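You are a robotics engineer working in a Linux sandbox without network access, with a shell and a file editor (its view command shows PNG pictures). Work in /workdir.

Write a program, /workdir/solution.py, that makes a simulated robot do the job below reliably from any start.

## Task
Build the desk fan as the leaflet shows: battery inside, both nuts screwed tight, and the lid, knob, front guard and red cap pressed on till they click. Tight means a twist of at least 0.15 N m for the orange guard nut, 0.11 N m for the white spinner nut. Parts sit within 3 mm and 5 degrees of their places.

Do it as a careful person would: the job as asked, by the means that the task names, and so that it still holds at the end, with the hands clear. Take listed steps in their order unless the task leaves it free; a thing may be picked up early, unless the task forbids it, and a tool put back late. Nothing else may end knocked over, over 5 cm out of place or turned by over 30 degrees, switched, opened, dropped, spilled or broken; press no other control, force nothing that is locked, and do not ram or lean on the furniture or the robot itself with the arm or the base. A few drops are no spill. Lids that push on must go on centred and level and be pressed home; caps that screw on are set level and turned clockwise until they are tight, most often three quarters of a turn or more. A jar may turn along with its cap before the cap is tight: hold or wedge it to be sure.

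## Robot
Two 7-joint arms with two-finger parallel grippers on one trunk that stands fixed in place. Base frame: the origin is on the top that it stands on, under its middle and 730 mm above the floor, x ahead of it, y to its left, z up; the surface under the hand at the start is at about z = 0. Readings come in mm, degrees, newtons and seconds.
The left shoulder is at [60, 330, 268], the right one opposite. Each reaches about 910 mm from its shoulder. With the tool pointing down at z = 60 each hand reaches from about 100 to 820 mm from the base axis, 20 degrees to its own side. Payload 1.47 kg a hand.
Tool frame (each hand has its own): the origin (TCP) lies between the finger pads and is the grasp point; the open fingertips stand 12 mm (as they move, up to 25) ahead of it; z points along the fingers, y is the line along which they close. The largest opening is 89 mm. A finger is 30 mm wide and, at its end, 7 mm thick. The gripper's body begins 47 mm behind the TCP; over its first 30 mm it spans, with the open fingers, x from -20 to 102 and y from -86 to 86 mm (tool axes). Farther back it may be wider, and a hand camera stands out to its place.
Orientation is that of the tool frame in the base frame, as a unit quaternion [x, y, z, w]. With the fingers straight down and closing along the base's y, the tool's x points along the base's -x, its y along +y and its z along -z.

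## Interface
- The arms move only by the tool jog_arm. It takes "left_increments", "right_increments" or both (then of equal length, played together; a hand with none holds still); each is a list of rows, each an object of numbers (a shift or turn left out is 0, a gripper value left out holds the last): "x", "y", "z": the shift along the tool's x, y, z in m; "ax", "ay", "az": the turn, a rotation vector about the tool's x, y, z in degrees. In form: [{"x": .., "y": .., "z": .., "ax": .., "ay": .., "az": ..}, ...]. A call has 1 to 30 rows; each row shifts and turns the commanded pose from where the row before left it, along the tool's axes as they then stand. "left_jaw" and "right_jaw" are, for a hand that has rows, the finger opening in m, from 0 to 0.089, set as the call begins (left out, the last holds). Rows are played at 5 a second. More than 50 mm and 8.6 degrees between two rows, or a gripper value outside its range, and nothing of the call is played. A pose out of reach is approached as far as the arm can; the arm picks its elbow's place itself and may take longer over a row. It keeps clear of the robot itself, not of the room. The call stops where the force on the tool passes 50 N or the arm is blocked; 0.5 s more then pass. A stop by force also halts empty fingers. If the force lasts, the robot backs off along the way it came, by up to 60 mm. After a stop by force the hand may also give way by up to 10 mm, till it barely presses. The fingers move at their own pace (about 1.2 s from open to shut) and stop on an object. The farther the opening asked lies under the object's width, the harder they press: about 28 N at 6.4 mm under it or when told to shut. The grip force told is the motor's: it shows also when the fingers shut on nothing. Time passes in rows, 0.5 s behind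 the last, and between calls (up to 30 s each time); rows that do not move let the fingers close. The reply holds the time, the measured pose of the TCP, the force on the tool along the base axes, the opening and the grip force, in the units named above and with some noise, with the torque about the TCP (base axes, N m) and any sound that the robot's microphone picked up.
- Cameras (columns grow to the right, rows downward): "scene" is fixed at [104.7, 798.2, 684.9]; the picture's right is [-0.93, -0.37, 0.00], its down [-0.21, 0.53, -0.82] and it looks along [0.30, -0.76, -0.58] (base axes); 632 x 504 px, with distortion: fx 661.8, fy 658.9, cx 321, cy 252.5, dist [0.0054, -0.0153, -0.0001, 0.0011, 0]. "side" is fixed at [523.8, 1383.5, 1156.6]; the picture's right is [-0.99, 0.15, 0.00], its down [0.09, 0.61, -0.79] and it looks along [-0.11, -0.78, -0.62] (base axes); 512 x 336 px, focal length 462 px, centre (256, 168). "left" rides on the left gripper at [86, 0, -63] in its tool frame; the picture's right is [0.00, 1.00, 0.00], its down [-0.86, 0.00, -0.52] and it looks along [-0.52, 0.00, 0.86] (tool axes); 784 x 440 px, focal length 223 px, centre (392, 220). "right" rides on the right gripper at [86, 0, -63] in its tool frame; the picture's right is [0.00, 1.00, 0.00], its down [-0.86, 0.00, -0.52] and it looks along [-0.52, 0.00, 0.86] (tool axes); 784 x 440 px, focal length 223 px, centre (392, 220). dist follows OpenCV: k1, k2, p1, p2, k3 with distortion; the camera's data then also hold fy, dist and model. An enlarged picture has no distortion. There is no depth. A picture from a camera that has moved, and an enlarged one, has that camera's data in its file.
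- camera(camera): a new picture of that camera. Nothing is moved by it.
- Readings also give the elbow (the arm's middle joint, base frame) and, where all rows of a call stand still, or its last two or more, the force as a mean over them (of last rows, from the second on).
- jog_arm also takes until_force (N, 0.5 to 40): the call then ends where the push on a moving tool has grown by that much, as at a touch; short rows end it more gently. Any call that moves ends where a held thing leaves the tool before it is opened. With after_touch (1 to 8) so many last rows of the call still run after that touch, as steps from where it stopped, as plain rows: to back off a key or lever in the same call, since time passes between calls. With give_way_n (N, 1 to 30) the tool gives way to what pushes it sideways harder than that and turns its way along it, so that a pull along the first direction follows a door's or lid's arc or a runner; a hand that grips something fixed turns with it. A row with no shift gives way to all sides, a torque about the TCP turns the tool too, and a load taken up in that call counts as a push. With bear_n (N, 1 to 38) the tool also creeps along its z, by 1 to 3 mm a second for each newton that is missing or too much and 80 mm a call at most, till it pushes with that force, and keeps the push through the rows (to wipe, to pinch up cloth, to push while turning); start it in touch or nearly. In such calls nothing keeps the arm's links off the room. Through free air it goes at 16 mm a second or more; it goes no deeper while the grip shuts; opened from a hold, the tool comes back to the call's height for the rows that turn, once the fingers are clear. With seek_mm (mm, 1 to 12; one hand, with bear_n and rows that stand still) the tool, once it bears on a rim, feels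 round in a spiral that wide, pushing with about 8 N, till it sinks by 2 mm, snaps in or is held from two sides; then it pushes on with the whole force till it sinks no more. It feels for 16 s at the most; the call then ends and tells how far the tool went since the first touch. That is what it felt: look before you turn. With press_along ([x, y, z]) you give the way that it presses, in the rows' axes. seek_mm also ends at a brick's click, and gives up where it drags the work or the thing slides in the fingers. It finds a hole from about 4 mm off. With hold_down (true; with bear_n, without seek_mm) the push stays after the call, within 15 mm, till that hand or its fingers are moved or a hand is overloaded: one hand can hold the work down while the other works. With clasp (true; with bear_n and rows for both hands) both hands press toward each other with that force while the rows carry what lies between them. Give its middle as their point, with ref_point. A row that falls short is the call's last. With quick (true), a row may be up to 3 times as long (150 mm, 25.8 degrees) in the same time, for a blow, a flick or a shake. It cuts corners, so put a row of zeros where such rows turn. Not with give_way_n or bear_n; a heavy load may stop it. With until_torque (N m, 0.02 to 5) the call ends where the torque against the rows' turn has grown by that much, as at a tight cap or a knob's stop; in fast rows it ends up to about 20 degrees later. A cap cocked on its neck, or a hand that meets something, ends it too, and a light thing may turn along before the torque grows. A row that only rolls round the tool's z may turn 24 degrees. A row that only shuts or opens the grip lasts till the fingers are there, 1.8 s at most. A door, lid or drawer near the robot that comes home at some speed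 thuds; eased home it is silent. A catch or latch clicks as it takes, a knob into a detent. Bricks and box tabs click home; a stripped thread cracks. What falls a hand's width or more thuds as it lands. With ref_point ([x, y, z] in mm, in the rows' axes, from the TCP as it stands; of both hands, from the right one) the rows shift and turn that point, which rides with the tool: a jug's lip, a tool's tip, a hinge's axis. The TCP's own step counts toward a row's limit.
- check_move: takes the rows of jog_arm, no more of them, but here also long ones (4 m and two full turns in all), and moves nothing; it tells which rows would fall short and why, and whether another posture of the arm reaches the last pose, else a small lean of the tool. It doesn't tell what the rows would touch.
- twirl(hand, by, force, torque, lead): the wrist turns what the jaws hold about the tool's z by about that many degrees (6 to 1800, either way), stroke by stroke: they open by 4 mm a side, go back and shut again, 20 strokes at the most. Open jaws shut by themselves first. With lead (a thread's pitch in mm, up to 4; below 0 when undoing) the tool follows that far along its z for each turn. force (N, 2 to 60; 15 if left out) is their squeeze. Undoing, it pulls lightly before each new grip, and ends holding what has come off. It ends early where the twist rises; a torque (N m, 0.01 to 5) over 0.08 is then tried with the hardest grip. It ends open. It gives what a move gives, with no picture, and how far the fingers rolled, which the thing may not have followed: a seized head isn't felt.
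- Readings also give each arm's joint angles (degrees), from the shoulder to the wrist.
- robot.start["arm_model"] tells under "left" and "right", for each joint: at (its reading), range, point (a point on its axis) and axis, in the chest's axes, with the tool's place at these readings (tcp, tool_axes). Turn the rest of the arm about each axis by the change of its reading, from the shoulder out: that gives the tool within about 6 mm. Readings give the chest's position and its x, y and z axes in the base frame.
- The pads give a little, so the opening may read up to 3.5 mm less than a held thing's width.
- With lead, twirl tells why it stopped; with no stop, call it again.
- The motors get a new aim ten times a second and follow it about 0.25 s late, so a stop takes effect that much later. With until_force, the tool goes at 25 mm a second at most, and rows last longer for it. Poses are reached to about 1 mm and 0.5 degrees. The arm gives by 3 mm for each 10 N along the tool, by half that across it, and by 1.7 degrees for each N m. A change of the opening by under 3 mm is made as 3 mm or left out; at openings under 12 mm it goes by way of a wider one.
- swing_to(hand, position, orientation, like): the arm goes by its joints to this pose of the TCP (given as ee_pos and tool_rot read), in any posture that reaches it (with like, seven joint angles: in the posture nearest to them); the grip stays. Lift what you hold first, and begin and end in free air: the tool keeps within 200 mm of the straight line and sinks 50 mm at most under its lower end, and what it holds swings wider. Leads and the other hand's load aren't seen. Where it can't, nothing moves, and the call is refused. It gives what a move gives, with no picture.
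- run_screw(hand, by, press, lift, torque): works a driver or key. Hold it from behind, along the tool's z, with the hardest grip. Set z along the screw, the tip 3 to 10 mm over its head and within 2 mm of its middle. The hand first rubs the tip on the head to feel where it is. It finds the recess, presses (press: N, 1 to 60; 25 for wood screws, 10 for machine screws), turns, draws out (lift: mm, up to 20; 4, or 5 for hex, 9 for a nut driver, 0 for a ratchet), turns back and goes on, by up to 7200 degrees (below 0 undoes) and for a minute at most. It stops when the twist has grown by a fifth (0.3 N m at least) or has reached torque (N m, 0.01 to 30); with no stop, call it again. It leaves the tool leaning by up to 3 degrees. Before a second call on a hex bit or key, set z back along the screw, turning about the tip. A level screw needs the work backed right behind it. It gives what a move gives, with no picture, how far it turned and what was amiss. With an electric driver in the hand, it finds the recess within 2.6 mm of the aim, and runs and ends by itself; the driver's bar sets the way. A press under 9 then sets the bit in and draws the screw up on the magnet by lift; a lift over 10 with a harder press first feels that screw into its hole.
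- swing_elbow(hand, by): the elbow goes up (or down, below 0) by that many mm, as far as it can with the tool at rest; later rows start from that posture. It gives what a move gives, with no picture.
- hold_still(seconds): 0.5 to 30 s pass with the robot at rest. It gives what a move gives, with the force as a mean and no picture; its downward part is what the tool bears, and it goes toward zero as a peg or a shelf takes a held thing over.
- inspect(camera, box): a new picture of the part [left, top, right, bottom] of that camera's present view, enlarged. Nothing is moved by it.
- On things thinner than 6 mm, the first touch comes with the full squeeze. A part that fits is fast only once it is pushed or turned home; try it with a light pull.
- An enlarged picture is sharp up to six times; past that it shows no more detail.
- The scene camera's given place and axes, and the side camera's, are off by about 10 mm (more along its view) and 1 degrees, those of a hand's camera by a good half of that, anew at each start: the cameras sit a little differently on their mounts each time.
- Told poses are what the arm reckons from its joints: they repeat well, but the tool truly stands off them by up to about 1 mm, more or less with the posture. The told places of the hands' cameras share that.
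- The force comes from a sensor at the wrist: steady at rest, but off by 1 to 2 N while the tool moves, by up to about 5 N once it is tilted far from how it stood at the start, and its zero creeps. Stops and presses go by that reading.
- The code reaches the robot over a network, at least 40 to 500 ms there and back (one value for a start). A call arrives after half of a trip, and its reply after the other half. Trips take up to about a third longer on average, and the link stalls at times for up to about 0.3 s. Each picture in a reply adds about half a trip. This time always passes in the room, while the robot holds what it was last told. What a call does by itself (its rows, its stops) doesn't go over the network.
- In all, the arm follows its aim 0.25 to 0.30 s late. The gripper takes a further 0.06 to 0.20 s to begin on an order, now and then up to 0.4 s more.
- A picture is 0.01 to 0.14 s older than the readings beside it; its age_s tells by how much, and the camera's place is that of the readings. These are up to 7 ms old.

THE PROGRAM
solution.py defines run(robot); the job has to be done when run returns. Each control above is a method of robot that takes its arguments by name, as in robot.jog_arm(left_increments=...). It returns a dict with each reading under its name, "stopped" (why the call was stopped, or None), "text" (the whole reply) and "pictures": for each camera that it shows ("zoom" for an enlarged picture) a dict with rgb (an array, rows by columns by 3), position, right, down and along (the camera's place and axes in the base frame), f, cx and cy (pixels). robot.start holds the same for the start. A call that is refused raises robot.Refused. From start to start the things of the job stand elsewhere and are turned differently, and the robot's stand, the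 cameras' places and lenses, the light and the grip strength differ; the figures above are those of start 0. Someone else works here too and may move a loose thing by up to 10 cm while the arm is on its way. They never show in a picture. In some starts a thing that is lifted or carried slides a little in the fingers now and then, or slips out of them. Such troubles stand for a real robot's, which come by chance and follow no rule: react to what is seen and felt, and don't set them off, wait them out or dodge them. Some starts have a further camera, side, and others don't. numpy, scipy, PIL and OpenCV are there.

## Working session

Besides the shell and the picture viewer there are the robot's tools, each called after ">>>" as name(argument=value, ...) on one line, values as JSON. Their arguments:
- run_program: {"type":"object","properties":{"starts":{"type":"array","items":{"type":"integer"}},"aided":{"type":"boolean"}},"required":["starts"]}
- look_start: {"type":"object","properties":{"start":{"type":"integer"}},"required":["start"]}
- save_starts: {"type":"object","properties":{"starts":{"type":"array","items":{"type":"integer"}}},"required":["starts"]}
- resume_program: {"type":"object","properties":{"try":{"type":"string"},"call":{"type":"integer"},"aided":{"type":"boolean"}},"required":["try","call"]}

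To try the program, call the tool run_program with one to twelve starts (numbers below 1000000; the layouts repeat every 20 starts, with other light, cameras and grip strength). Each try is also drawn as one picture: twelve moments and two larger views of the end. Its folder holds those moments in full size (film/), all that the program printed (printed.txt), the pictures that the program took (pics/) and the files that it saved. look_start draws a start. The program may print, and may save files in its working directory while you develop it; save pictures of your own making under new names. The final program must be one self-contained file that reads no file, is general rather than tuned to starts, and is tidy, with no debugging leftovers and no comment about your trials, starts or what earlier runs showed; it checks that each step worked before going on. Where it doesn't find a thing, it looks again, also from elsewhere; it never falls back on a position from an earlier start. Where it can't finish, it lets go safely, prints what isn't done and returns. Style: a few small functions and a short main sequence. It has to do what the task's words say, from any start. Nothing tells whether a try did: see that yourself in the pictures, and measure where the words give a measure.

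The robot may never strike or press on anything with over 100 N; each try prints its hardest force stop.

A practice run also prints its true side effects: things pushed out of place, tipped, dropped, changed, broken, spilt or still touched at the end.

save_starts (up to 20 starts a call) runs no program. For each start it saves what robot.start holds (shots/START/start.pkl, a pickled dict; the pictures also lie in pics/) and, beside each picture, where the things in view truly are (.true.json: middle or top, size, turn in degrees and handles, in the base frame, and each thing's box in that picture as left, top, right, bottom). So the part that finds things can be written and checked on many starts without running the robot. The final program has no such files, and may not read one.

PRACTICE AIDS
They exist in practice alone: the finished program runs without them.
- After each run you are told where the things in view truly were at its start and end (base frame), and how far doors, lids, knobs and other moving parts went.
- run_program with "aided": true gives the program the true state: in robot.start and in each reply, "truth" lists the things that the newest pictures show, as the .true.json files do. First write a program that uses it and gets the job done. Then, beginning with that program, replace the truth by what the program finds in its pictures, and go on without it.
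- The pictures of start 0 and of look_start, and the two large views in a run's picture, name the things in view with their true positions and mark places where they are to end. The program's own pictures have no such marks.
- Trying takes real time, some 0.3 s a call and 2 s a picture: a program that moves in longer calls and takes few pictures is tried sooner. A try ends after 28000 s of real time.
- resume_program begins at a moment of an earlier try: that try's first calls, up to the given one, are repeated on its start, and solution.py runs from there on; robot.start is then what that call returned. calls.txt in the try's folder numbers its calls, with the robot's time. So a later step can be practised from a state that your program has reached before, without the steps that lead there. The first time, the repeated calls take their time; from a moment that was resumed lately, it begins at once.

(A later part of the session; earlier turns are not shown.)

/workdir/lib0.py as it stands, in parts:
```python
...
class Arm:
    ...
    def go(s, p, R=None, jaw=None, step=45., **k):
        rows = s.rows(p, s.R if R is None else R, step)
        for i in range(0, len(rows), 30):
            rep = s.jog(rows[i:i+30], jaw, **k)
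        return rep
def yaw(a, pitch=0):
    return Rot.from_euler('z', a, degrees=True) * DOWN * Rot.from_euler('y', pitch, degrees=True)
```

>>> run_program(starts=[0], aided=true)

```text
start 0: the program ran to its end; ended at 6 s after 10 calls; force stops 0; side effects: none; picture: runs/002_start0/film.png
truly, at the start (base frame, mm): desk fan base middle [334.0, -50.0, 85.0], turned -90.0 degrees; green battery pack middle [439.0, 85.0, 14.0], turned 0.0 degrees; white rear guard middle [418.0, 232.0, 24.0], turned -90.0 degrees; blue fan blade middle [290.0, 111.0, 15.0], turned -120.0 degrees; grey battery lid middle [274.0, -202.0, 14.0], turned -90.0 degrees; yellow speed knob middle [264.0, -290.0, 13.0], turned -90.0 degrees; orange guard nut middle [374.0, -185.0, 11.0], turned -90.0 degrees; white spinner nut middle [449.0, -185.0, 15.0], turned -90.0 degrees; blue rimmed front guard middle [416.0, -332.0, 33.0], turned -90.0 degrees; red centre cap middle [264.0, -360.0, 13.0], turned -90.0 degrees; black parts tray middle [364.0, -50.0, 4.0], turned -90.0 degrees; fan leaflet middle [632.0, 278.0, 133.0], turned -89.0 degrees
truly, at the end (base frame, mm): desk fan base middle [334.0, -50.0, 85.0], turned -90.0 degrees; green battery pack middle [439.0, 85.0, 14.0], turned 0.0 degrees; white rear guard middle [418.0, 232.0, 24.0], turned -90.0 degrees; blue fan blade middle [290.0, 111.0, 15.0], turned -120.0 degrees; grey battery lid middle [274.0, -202.0, 14.0], turned -90.0 degrees; yellow speed knob middle [264.0, -290.0, 13.0], turned -90.0 degrees; orange guard nut middle [374.0, -185.0, 11.0], turned -90.0 degrees; white spinner nut middle [449.0, -185.0, 15.0], turned -90.0 degrees; blue rimmed front guard middle [416.0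, -332.0, 33.0], turned -90.0 degrees; red centre cap middle [264.0, -360.0, 13.0], turned -90.0 degrees; fan leaflet middle [632.0, 278.0, 133.0], turned -89.0 degrees; black parts tray middle [364.0, -50.0, 4.0], turned -90.0 degrees
e: [0.01, 0.0, 0.0]
right_grip_width: 88.7
right_grip_force: 0.1
right_joint angles: [68.0, -35.9, -54.8, 126.0, -29.3, 78.3, -154.4]
right_elbow: [45.0, -483.1, 522.9]
left joints allow a turn about the tool's z of: [50.0, -360.0]
chest position: [0.0, -0.1, 267.9]
chest axes: [[1.0, 0.0, 0.0], [0.0, 1.0, 0.0], [0.0, 0.0, 1.0]]
taken
dict_keys(['stopped', 'text', 'taken', 'truth', 'pictures']) ['left']
2.00 times; it has an f, cx and cy of its own {'position': array([396.2, 278.6, 271.1]), 'right': array([-0.0011,  1.    ,  0.0039]), 'down': array([ 0.5595, -0.0026,  0.8289]), 'along': array([ 0.8289,  0.0031, -0.5595]), 'f': 445.5, 'cx': 676.0, 'cy': 440.0, 'age_s': 0.027, 'rgb': (440, 784, 3)}
2.00 times; it has an f, cx and cy of its own {'position': array([396.2, 278.6, 271.2]), 'right': array([-0.001 ,  1.    ,  0.0039]), 'down': array([ 0.5595, -0.0027,  0.8289]), 'along': array([ 0.8289,  0.0031, -0.5595]), 'f': 445.5, 'cx': 108.0, 'cy': 440.0, 'age_s': 0.05, 'rgb': (440, 784, 3)}
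2.00 times; it has an f, cx and cy of its own {'position': array([396.2, 278.6, 271.2]), 'right': array([-0.0011,  1.    ,  0.0039]), 'down': array([ 0.5595, -0.0026,  0.8289]), 'along': array([ 0.8289,  0.0031, -0.5595]), 'f': 445.5, 'cx': 676.0, 'cy': 40.0, 'age_s': 0.039, 'rgb': (440, 784, 3)}
2.00 times; it has an f, cx and cy of its own {'position': array([396.2, 278.6, 271.2]), 'right': array([-0.0011,  1.    ,  0.004 ]), 'down': array([ 0.5595, -0.0027,  0.8289]), 'along': array([ 0.8289,  0.0031, -0.5595]), 'f': 445.5, 'cx': 108.0, 'cy': 40.0, 'age_s': 0.028, 'rgb': (440, 784, 3)}
1.00 times; it has an f, cx and cy of its own {'position': array([396.2, 278.6, 271.2]), 'right': array([-0.0011,  1.    ,  0.0039]), 'down': array([ 0.5595, -0.0026,  0.8289]), 'along': array([ 0.8289,  0.0031, -0.5595]), 'f': 222.8, 'cx': 392.0, 'cy': 220.0, 'age_s': 0.041, 'rgb': (440, 784, 3)}
2.51 times; it has an f, cx and cy of its own {'position': array([104.7, 798.2, 684.9]), 'right': array([-0.9283, -0.3718,  0.    ]), 'down': array([-0.2139,  0.534 , -0.818 ]), 'along': array([ 0.3041, -0.7593, -0.5753]), 'f': 1660.2, 'cx': 808.2, 'cy': 308.7, 'age_s': 0.046, 'rgb': (504, 632, 3)}
2.46 times; it has an f, cx and cy of its own {'position': array([104.7, 798.2, 684.9]), 'right': array([-0.9283, -0.3718,  0.    ]), 'down': array([-0.2139,  0.534 , -0.818 ]), 'along': array([ 0.3041, -0.7593, -0.5753]), 'f': 1625.9, 'cx': 793.0, 'cy': -117.2, 'age_s': 0.045, 'rgb': (504, 632, 3)}
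```

```bash
cd /workdir; ls -R runs/002_start0; cat runs/002_start0/calls.txt; head -50 runs/002_start0/printed.txt
```

```text
runs/002_start0:
calls.txt
film
film.png
pics
printed.txt
solution.py

runs/002_start0/film:
00_0s.png
01_0s.png
02_0s.png
03_5s.png
04_5s.png
05_5s.png
06_5s.png
07_5s.png
08_5s.png
09_6s.png
10_6s.png
11_6s.png

runs/002_start0/pics:
000_left.json
000_left.png
000_right.json
000_right.png
000_scene.json
000_scene.png
000_side.json
000_side.png
003_left.json
003_left.png
005_zoom.json
005_zoom.png
006_zoom.json
006_zoom.png
007_zoom.json
007_zoom.png
008_zoom.json
008_zoom.png
009_zoom.json
009_zoom.png
010_zoom.json
010_zoom.png
011_zoom.json
011_zoom.png
1 2.6 s jog_arm
2 4.9 s jog_arm
3 5.0 s camera
4 5.2 s inspect
5 5.4 s inspect
6 5.6 s inspect
7 5.8 s inspect
8 6.0 s inspect
9 6.2 s inspect
10 6.4 s inspect
clock: 2.6
left_ee_pos: [449.8, 249.7, 330.4]
left_tool_rot: [0.0, 1.0, 0.001, 0.001]
left_wrist_force: [-0.1, 0.0, 0.3]
left_torque: [0.01, -0.01, 0.0]
left_grip_width: 88.7
left_grip_force: 0.2
left_joint angles: [29.6, -16.4, -15.3, 116.4, -4.4, 79.5, -164.3]
left_elbow: [36.9, 359.0, 563.1]
right_ee_pos: [444.4, -333.5, 273.2]
right_tool_rot: [0.0, 1.0, 0.0, 0.0]
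right_wrist_force: [0.0, 0.0, 0.0]
right_torque: [0.0, 0.01, 0.0]
right_grip_width: 88.7
right_grip_force: 0.1
right_joint angles: [68.0, -35.9, -54.8, 126.0, -29.3, 78.3, -154.4]
right_elbow: [44.0, -483.1, 522.8]
left joints allow a turn about the tool's z of: [10.0, -350.0]
chest position: [0.0, -0.1, 267.9]
chest axes: [[1.0, 0.0, 0.0], [0.0, 1.0, 0.0], [0.0, 0.0, 1.0]]
dict_keys(['stopped', 'text', 'clock', 'left_ee_pos', 'left_tool_rot', 'left_wrist_force', 'left_torque', 'left_grip_width', 'left_grip_force', 'left_joint angles', 'left_elbow', 'right_ee_pos', 'right_tool_rot', 'right_wrist_force', 'right_torque', 'right_grip_width', 'right_grip_force', 'right_joint angles', 'right_elbow', "left joints allow a turn about the tool's z of", 'chest position', 'chest axes', 'truth', 'pictures']) []
clock: 4.9
left_ee_pos: [499.9, 278.2, 249.5]
left_tool_rot: [0.0, 0.976, 0.002, 0.216]
left_wrist_force: [0.0, -0.3, -0.3]
left_torque: [0.0, 0.0, 0.05]
left_grip_width: 88.7
left_grip_force: 0.0
left_joint angles: [24.3, -22.5, -16.0, 143.6, -17.2, 34.4, -159.6]
left_elbow: [5.9, 370.0, 558.2]
right_ee_pos: [444.4, -333.4, 273.2]
right_tool_rot: [0.0, 1.0, 0.0, 0.0]
right_wrist_force: [0.0, -0.1, 0.0]
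right_torque: [0.01, 0.0, 0.0]
right_grip_width: 88.7
right_grip_force: 0.1
right_joint angles: [68.0, -35.9, -54.8, 126.0, -29.3, 78.3, -154.4]
right_elbow: [45.0, -483.1, 522.9]
left joints allow a turn about the tool's z of: [50.0, -360.0]
chest position: [0.0, -0.1, 267.9]
chest axes: [[1.0, 0.0, 0.0], [0.0, 1.0, 0.0], [0.0, 0.0, 1.0]]
taken
dict_keys(['stopped', 'text', 'taken', 'truth', 'pictures']) ['left']
2.00 times; it has an f, cx and cy of its own {'position': array([396.2, 278.6, 271.1]), 'right': array([-0.0011,  1.    ,  0.0039]), 'down': array([ 0.5595, -0.0026,  0.8289]), 'along': array([ 0.8289,  0.0031, -0.5595]), 'f': 445.5, 'cx': 676.0, 'cy': 440.0, 'age_s': 0.027, 'rgb': (440, 784, 3)}
2.00 times; it has an f, cx and cy of its own {'position': array([396.2, 278.6, 271.2]), 'right': array([-0.001 ,  1.    ,  0.0039]), 'down': array([ 0.5595, -0.0027,  0.8289]), 'along': array([ 0.8289,  0.0031, -0.5595]), 'f': 445.5, 'cx': 108.0, 'cy': 440.0, 'age_s': 0.05, 'rgb': (440, 784, 3)}
2.00 times; it has an f, cx and cy of its own {'position': array([396.2, 278.6, 271.2]), 'right': array([-0.0011,  1.    ,  0.0039]), 'down': array([ 0.5595, -0.0026,  0.8289]), 'along': array([ 0.8289,  0.0031, -0.5595]), 'f': 445.5, 'cx': 676.0, 'cy': 40.0, 'age_s': 0.039, 'rgb': (440, 784, 3)}
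2.00 times; it has an f, cx and cy of its own {'position': array([396.2, 278.6, 271.2]), 'right': array([-0.0011,  1.    ,  0.004 ]), 'down': array([ 0.5595, -0.0027,  0.8289]), 'along': array([ 0.8289,  0.0031, -0.5595]), 'f': 445.5, 'cx': 108.0, 'cy': 40.0, 'age_s': 0.028, 'rgb': (440, 784, 3)}
1.00 times; it has an f, cx and cy of its own {'position': array([396.2, 278.6, 271.2]), 'right': array([-0.0011,  1.    ,  0.0039]), 'down': array([ 0.5595, -0.0026,  0.8289]), 'along': array([ 0.8289,  0.0031, -0.5595]), 'f': 222.8, 'cx': 392.0, 'cy': 220.0, 'age_s': 0.041, 'rgb': (440, 784, 3)}
2.51 times; it has an f, cx and cy of its own {'position': array([104.7, 798.2, 684.9]), 'right': array([-0.9283, -0.3718,  0.    ]), 'down': array([-0.2139,  0.534 , -0.818 ]), 'along': array([ 0.3041, -0.7593, -0.5753]), 'f': 1660.2, 'cx': 808.2, 'cy': 308.7, 'age_s': 0.046, 'rgb': (504, 632, 3)}
2.46 times; it has an f, cx and cy of its own {'position': array([104.7, 798.2, 684.9]), 'right': array([-0.9283, -0.3718,  0.    ]), 'down': array([-0.2139,  0.534 , -0.818 ]), 'along': array([ 0.3041, -0.7593, -0.5753]), 'f': 1625.9, 'cx': 793.0, 'cy': -117.2, 'age_s': 0.045, 'rgb': (504, 632, 3)}
```

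View /workdir/runs/002_start0/film.png

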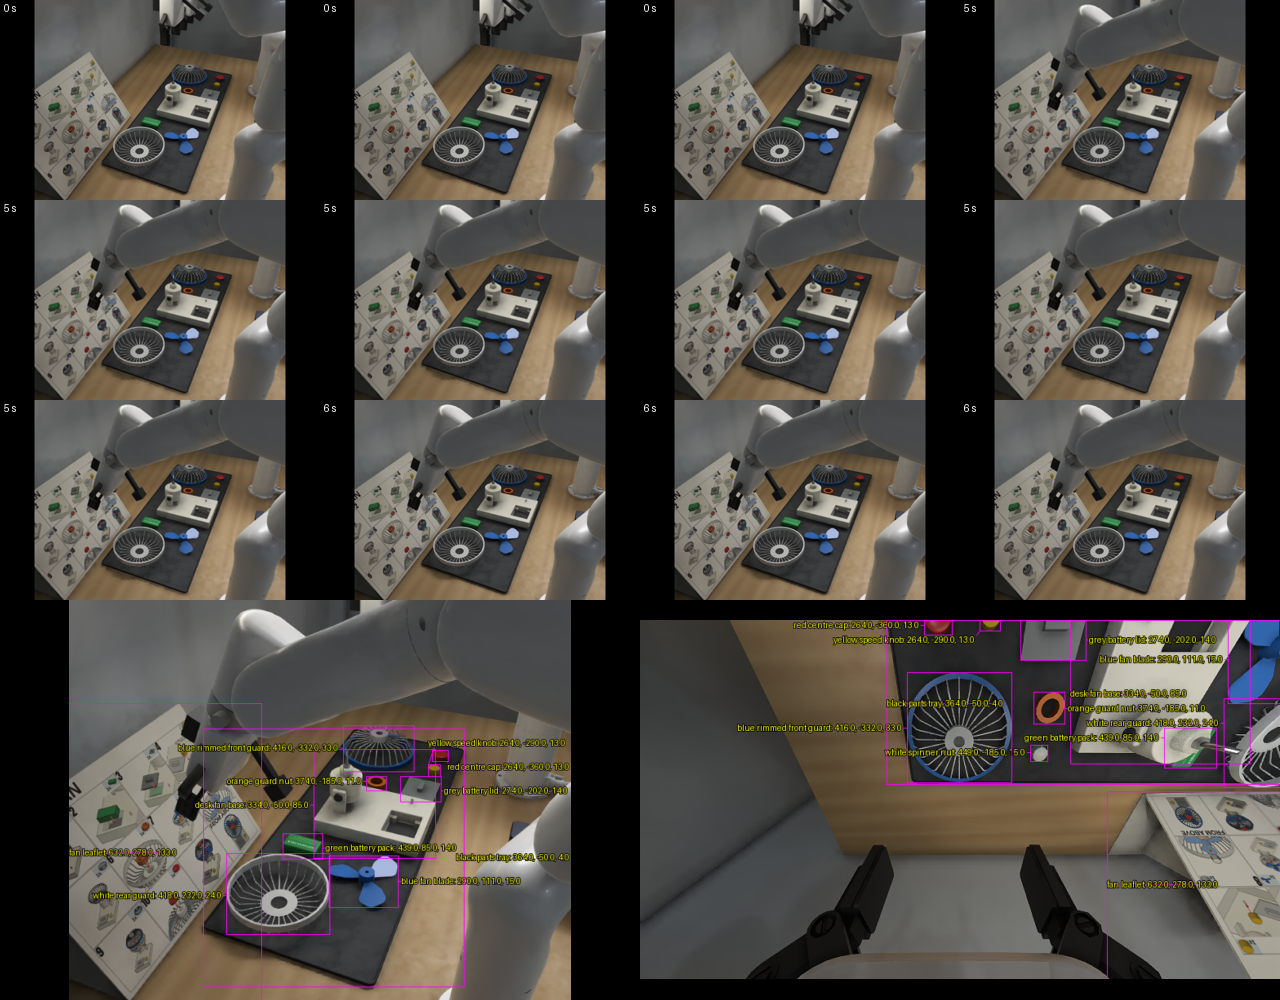

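```bash
cd /workdir; python3 -c "
import cv2,numpy as np
p='runs/002_start0/pics/'
a=[cv2.imread(p+f'00{i}_zoom.png') for i in (5,6,7,8)]
im=np.vstack([np.hstack([a[0][:400,:676],a[1][:400,108:]]),np.hstack([a[2][:,:676],a[3][:,108:]])])
cv2.imwrite('v/t.png',cv2.convertScaleAbs(im[::-1,::-1],alpha=1.5))
"
```

```text
(no output)
```

View /workdir/v/t.png

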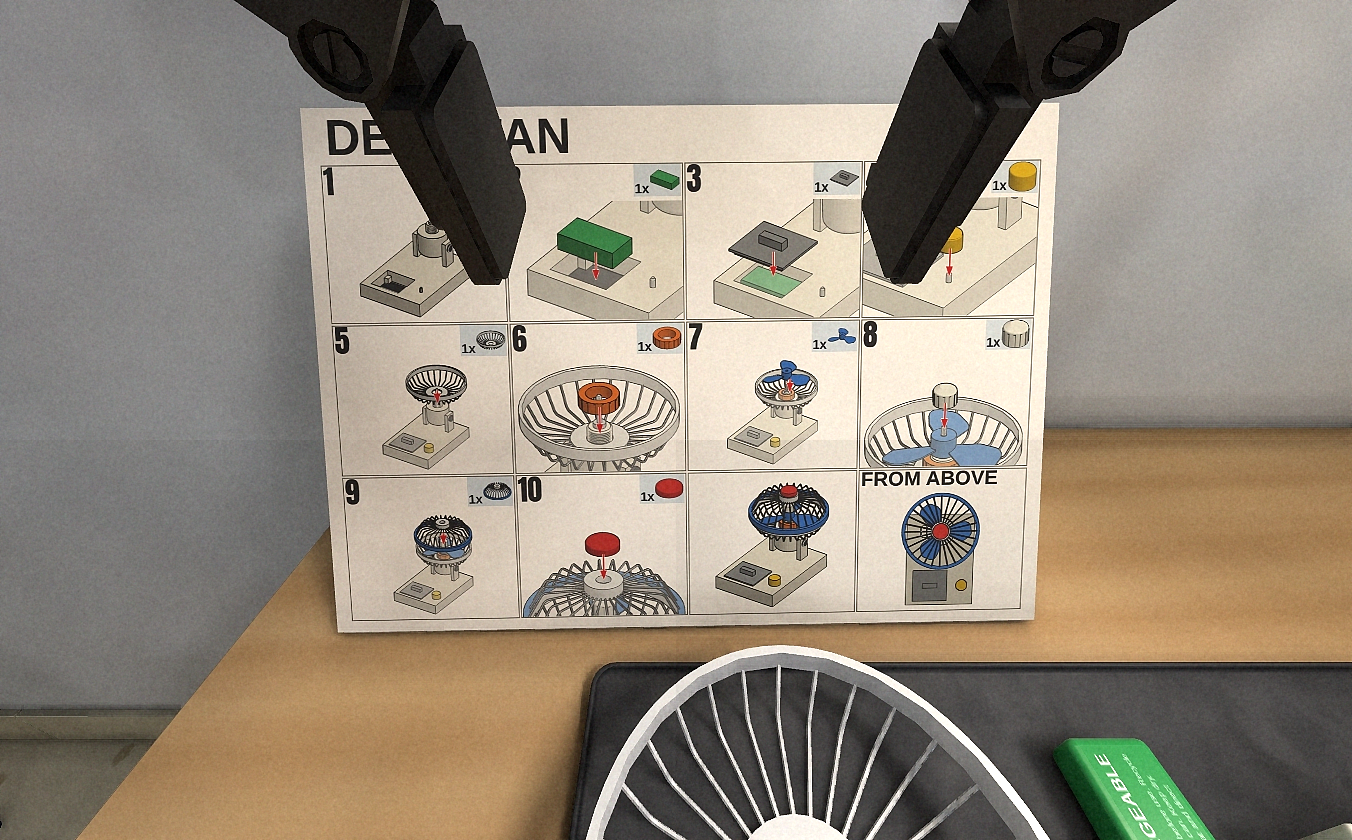

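```bash
cd /workdir; cat >> lib0.py <<'EOF'

def project(pic, P):
    d = np.asarray(P, float) - pic['position']
    z = d @ pic['along']
    return np.stack([pic['cx'] + pic['f'] * (d @ pic['right']) / z, pic['cy'] + pic.get('fy', pic['f']) * (d @ pic['down']) / z], -1)

def campose(robot, arm):
    p0 = robot.start['pictures'][arm.side]
    R0 = Rot.from_quat(robot.start[arm.side + '_tool_rot']); t0 = np.array(robot.start[arm.side + '_ee_pos'])
    M = arm.R * R0.inv()
    return dict(position=arm.p + M.apply(p0['position'] - t0), right=M.apply(p0['right']), down=M.apply(p0['down']), along=M.apply(p0['along']), f=p0['f'], cx=p0['cx'], cy=p0['cy'])

def zoom_at(robot, arm, P, k):
    c = campose(robot, arm)
    u, v = project(c, P)
    W, H = 2 * c['cx'], 2 * c['cy']
    w, h = W / k / 2, H / k / 2
    u = np.clip(u, w, W - w); v = np.clip(v, h, H - h)
    return robot.inspect(camera=arm.side, box=[int(u - w), int(v - h), int(u + w), int(v + h)])['pictures']['zoom']
EOF
cat lib0.py > solution.py; cat >> solution.py <<'EOF'

def run(robot):
    L = Arm(robot, 'left'); R = Arm(robot, 'right')
    L.go([450, 250, 330], yaw(0))
    L.go([520, 278, 300], yaw(0, -15))
    for P in ([660,380,200],[660,180,200],[625,380,130],[625,180,130],[580,380,50],[580,180,50]):
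        zoom_at(robot, L, P, 5)
    L.go([450, 232, 250], yaw(0))
    L.go([450, 232, 130], yaw(0))
    zoom_at(robot, L, [418,232,24], 1.6)
    zoom_at(robot, L, [418,232,10], 5)
    zoom_at(robot, L, [500,232,40], 5)
    L.go([330, 111, 130], yaw(0))
    L.go([330, 111, 70], yaw(0))
    zoom_at(robot, L, [290,111,15], 2)
    zoom_at(robot, L, [290,111,20], 6)
    zoom_at(robot, L, [439,85,14], 4)
    L.go([330, 111, 250], yaw(0))
    L.go([330, -30, 250], yaw(0))
    zoom_at(robot, L, [400,-50,130], 3)
    zoom_at(robot, L, [270,-50,30], 3)
    L.go([280, -30, 250], yaw(0))
    L.go([280, -30, 120], yaw(0))
    zoom_at(robot, L, [270,-25,30], 2.5)
    zoom_at(robot, L, [270,-100,40], 6)
    zoom_at(robot, L, [400,-50,130], 3)
    zoom_at(robot, L, [400,-50,150], 6)
    L.go([280, -30, 300], yaw(0))
    L.go([350, 250, 300], yaw(0))
    R.go([416, -332, 150], yaw(0))
    zoom_at(robot, R, [416,-332,33], 1.6)
    zoom_at(robot, R, [416,-332,55], 6)
    R.go([270, -325, 150], yaw(0))
    R.go([270, -325, 70], yaw(0))
    zoom_at(robot, R, [264,-290,13], 6)
    zoom_at(robot, R, [264,-360,13], 6)
    zoom_at(robot, R, [350,-332,20], 3)
    R.go([270, -220, 70], yaw(0))
    zoom_at(robot, R, [274,-202,14], 3)
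    zoom_at(robot, R, [374,-185,11], 6)
    R.go([400, -210, 90], yaw(0))
    zoom_at(robot, R, [374,-185,11], 6)
    zoom_at(robot, R, [449,-185,15], 6)
    zoom_at(robot, R, [400,-50,100], 2)
EOF
```

```text
(no output)
```

>>> run_program(starts=[0], aided=true)

```text
start 0: the program ran to its end; ended at 33 s after 45 calls; force stops 0; side effects: none; picture: runs/003_start0/film.png
truly, at the start (base frame, mm): desk fan base middle [334.0, -50.0, 85.0], turned -90.0 degrees; green battery pack middle [439.0, 85.0, 14.0], turned 0.0 degrees; white rear guard middle [418.0, 232.0, 24.0], turned -90.0 degrees; blue fan blade middle [290.0, 111.0, 15.0], turned -120.0 degrees; grey battery lid middle [274.0, -202.0, 14.0], turned -90.0 degrees; yellow speed knob middle [264.0, -290.0, 13.0], turned -90.0 degrees; orange guard nut middle [374.0, -185.0, 11.0], turned -90.0 degrees; white spinner nut middle [449.0, -185.0, 15.0], turned -90.0 degrees; blue rimmed front guard middle [416.0, -332.0, 33.0], turned -90.0 degrees; red centre cap middle [264.0, -360.0, 13.0], turned -90.0 degrees; black parts tray middle [364.0, -50.0, 4.0], turned -90.0 degrees; fan leaflet middle [632.0, 278.0, 133.0], turned -89.0 degrees
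truly, at the end (base frame, mm): desk fan base middle [334.0, -50.0, 85.0], turned -90.0 degrees; green battery pack middle [439.0, 85.0, 14.0], turned 0.0 degrees; white rear guard middle [418.0, 232.0, 24.0], turned -90.0 degrees; blue fan blade middle [290.0, 111.0, 15.0], turned -120.0 degrees; grey battery lid middle [274.0, -202.0, 14.0], turned -90.0 degrees; yellow speed knob middle [264.0, -290.0, 13.0], turned -90.0 degrees; orange guard nut middle [374.0, -185.0, 11.0], turned -90.0 degrees; white spinner nut middle [449.0, -185.0, 15.0], turned -90.0 degrees; blue rimmed front guard middle [416.0, -332.0, 33.0], turned -90.0 degrees; red centre cap middle [264.0, -360.0, 13.0], turned -90.0 degrees; black parts tray middle [364.0, -50.0, 4.0], turned -90.0 degrees; fan leaflet middle [632.0, 278.0, 133.0], turned -89.0 degrees
```

```bash
cd /workdir; cat > mont.py <<'EOF'
import sys,cv2,numpy as np,glob,os
def mont(files,out,cols=2,w=784,alpha=1.0,flip=False):
    ims=[]
    for f in files:
        im=cv2.imread(f) if isinstance(f,str) else f
        if flip: im=im[::-1,::-1]
        h=int(w*440/784)
        s=min(w/im.shape[1],h/im.shape[0])
        im=cv2.resize(im,(int(im.shape[1]*s),int(im.shape[0]*s)),interpolation=cv2.INTER_AREA)
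        c=np.zeros((h,w,3),np.uint8); c[:im.shape[0],:im.shape[1]]=cv2.convertScaleAbs(im,alpha=alpha)
        if isinstance(f,str): cv2.putText(c,os.path.basename(f)[:-4],(5,18),0,0.6,(0,255,255),2)
        ims.append(c)
    while len(ims)%cols: ims.append(np.zeros_like(ims[0]))
    cv2.imwrite(out,np.vstack([np.hstack(ims[i:i+cols]) for i in range(0,len(ims),cols)]))
def zooms(run): return sorted(glob.glob(f'runs/{run}*/pics/*_zoom.png'))
EOF
python3 -c "
from mont import *
z=zooms('003');print(len(z))
mont(z[:6],'v/a.png',alpha=1.5,flip=True)
mont(z[6:12],'v/b.png',alpha=1.2)
mont(z[12:18],'v/c.png')
mont(z[18:],'v/d.png',cols=3,w=660,alpha=1.2)
"
```

```text
28
```

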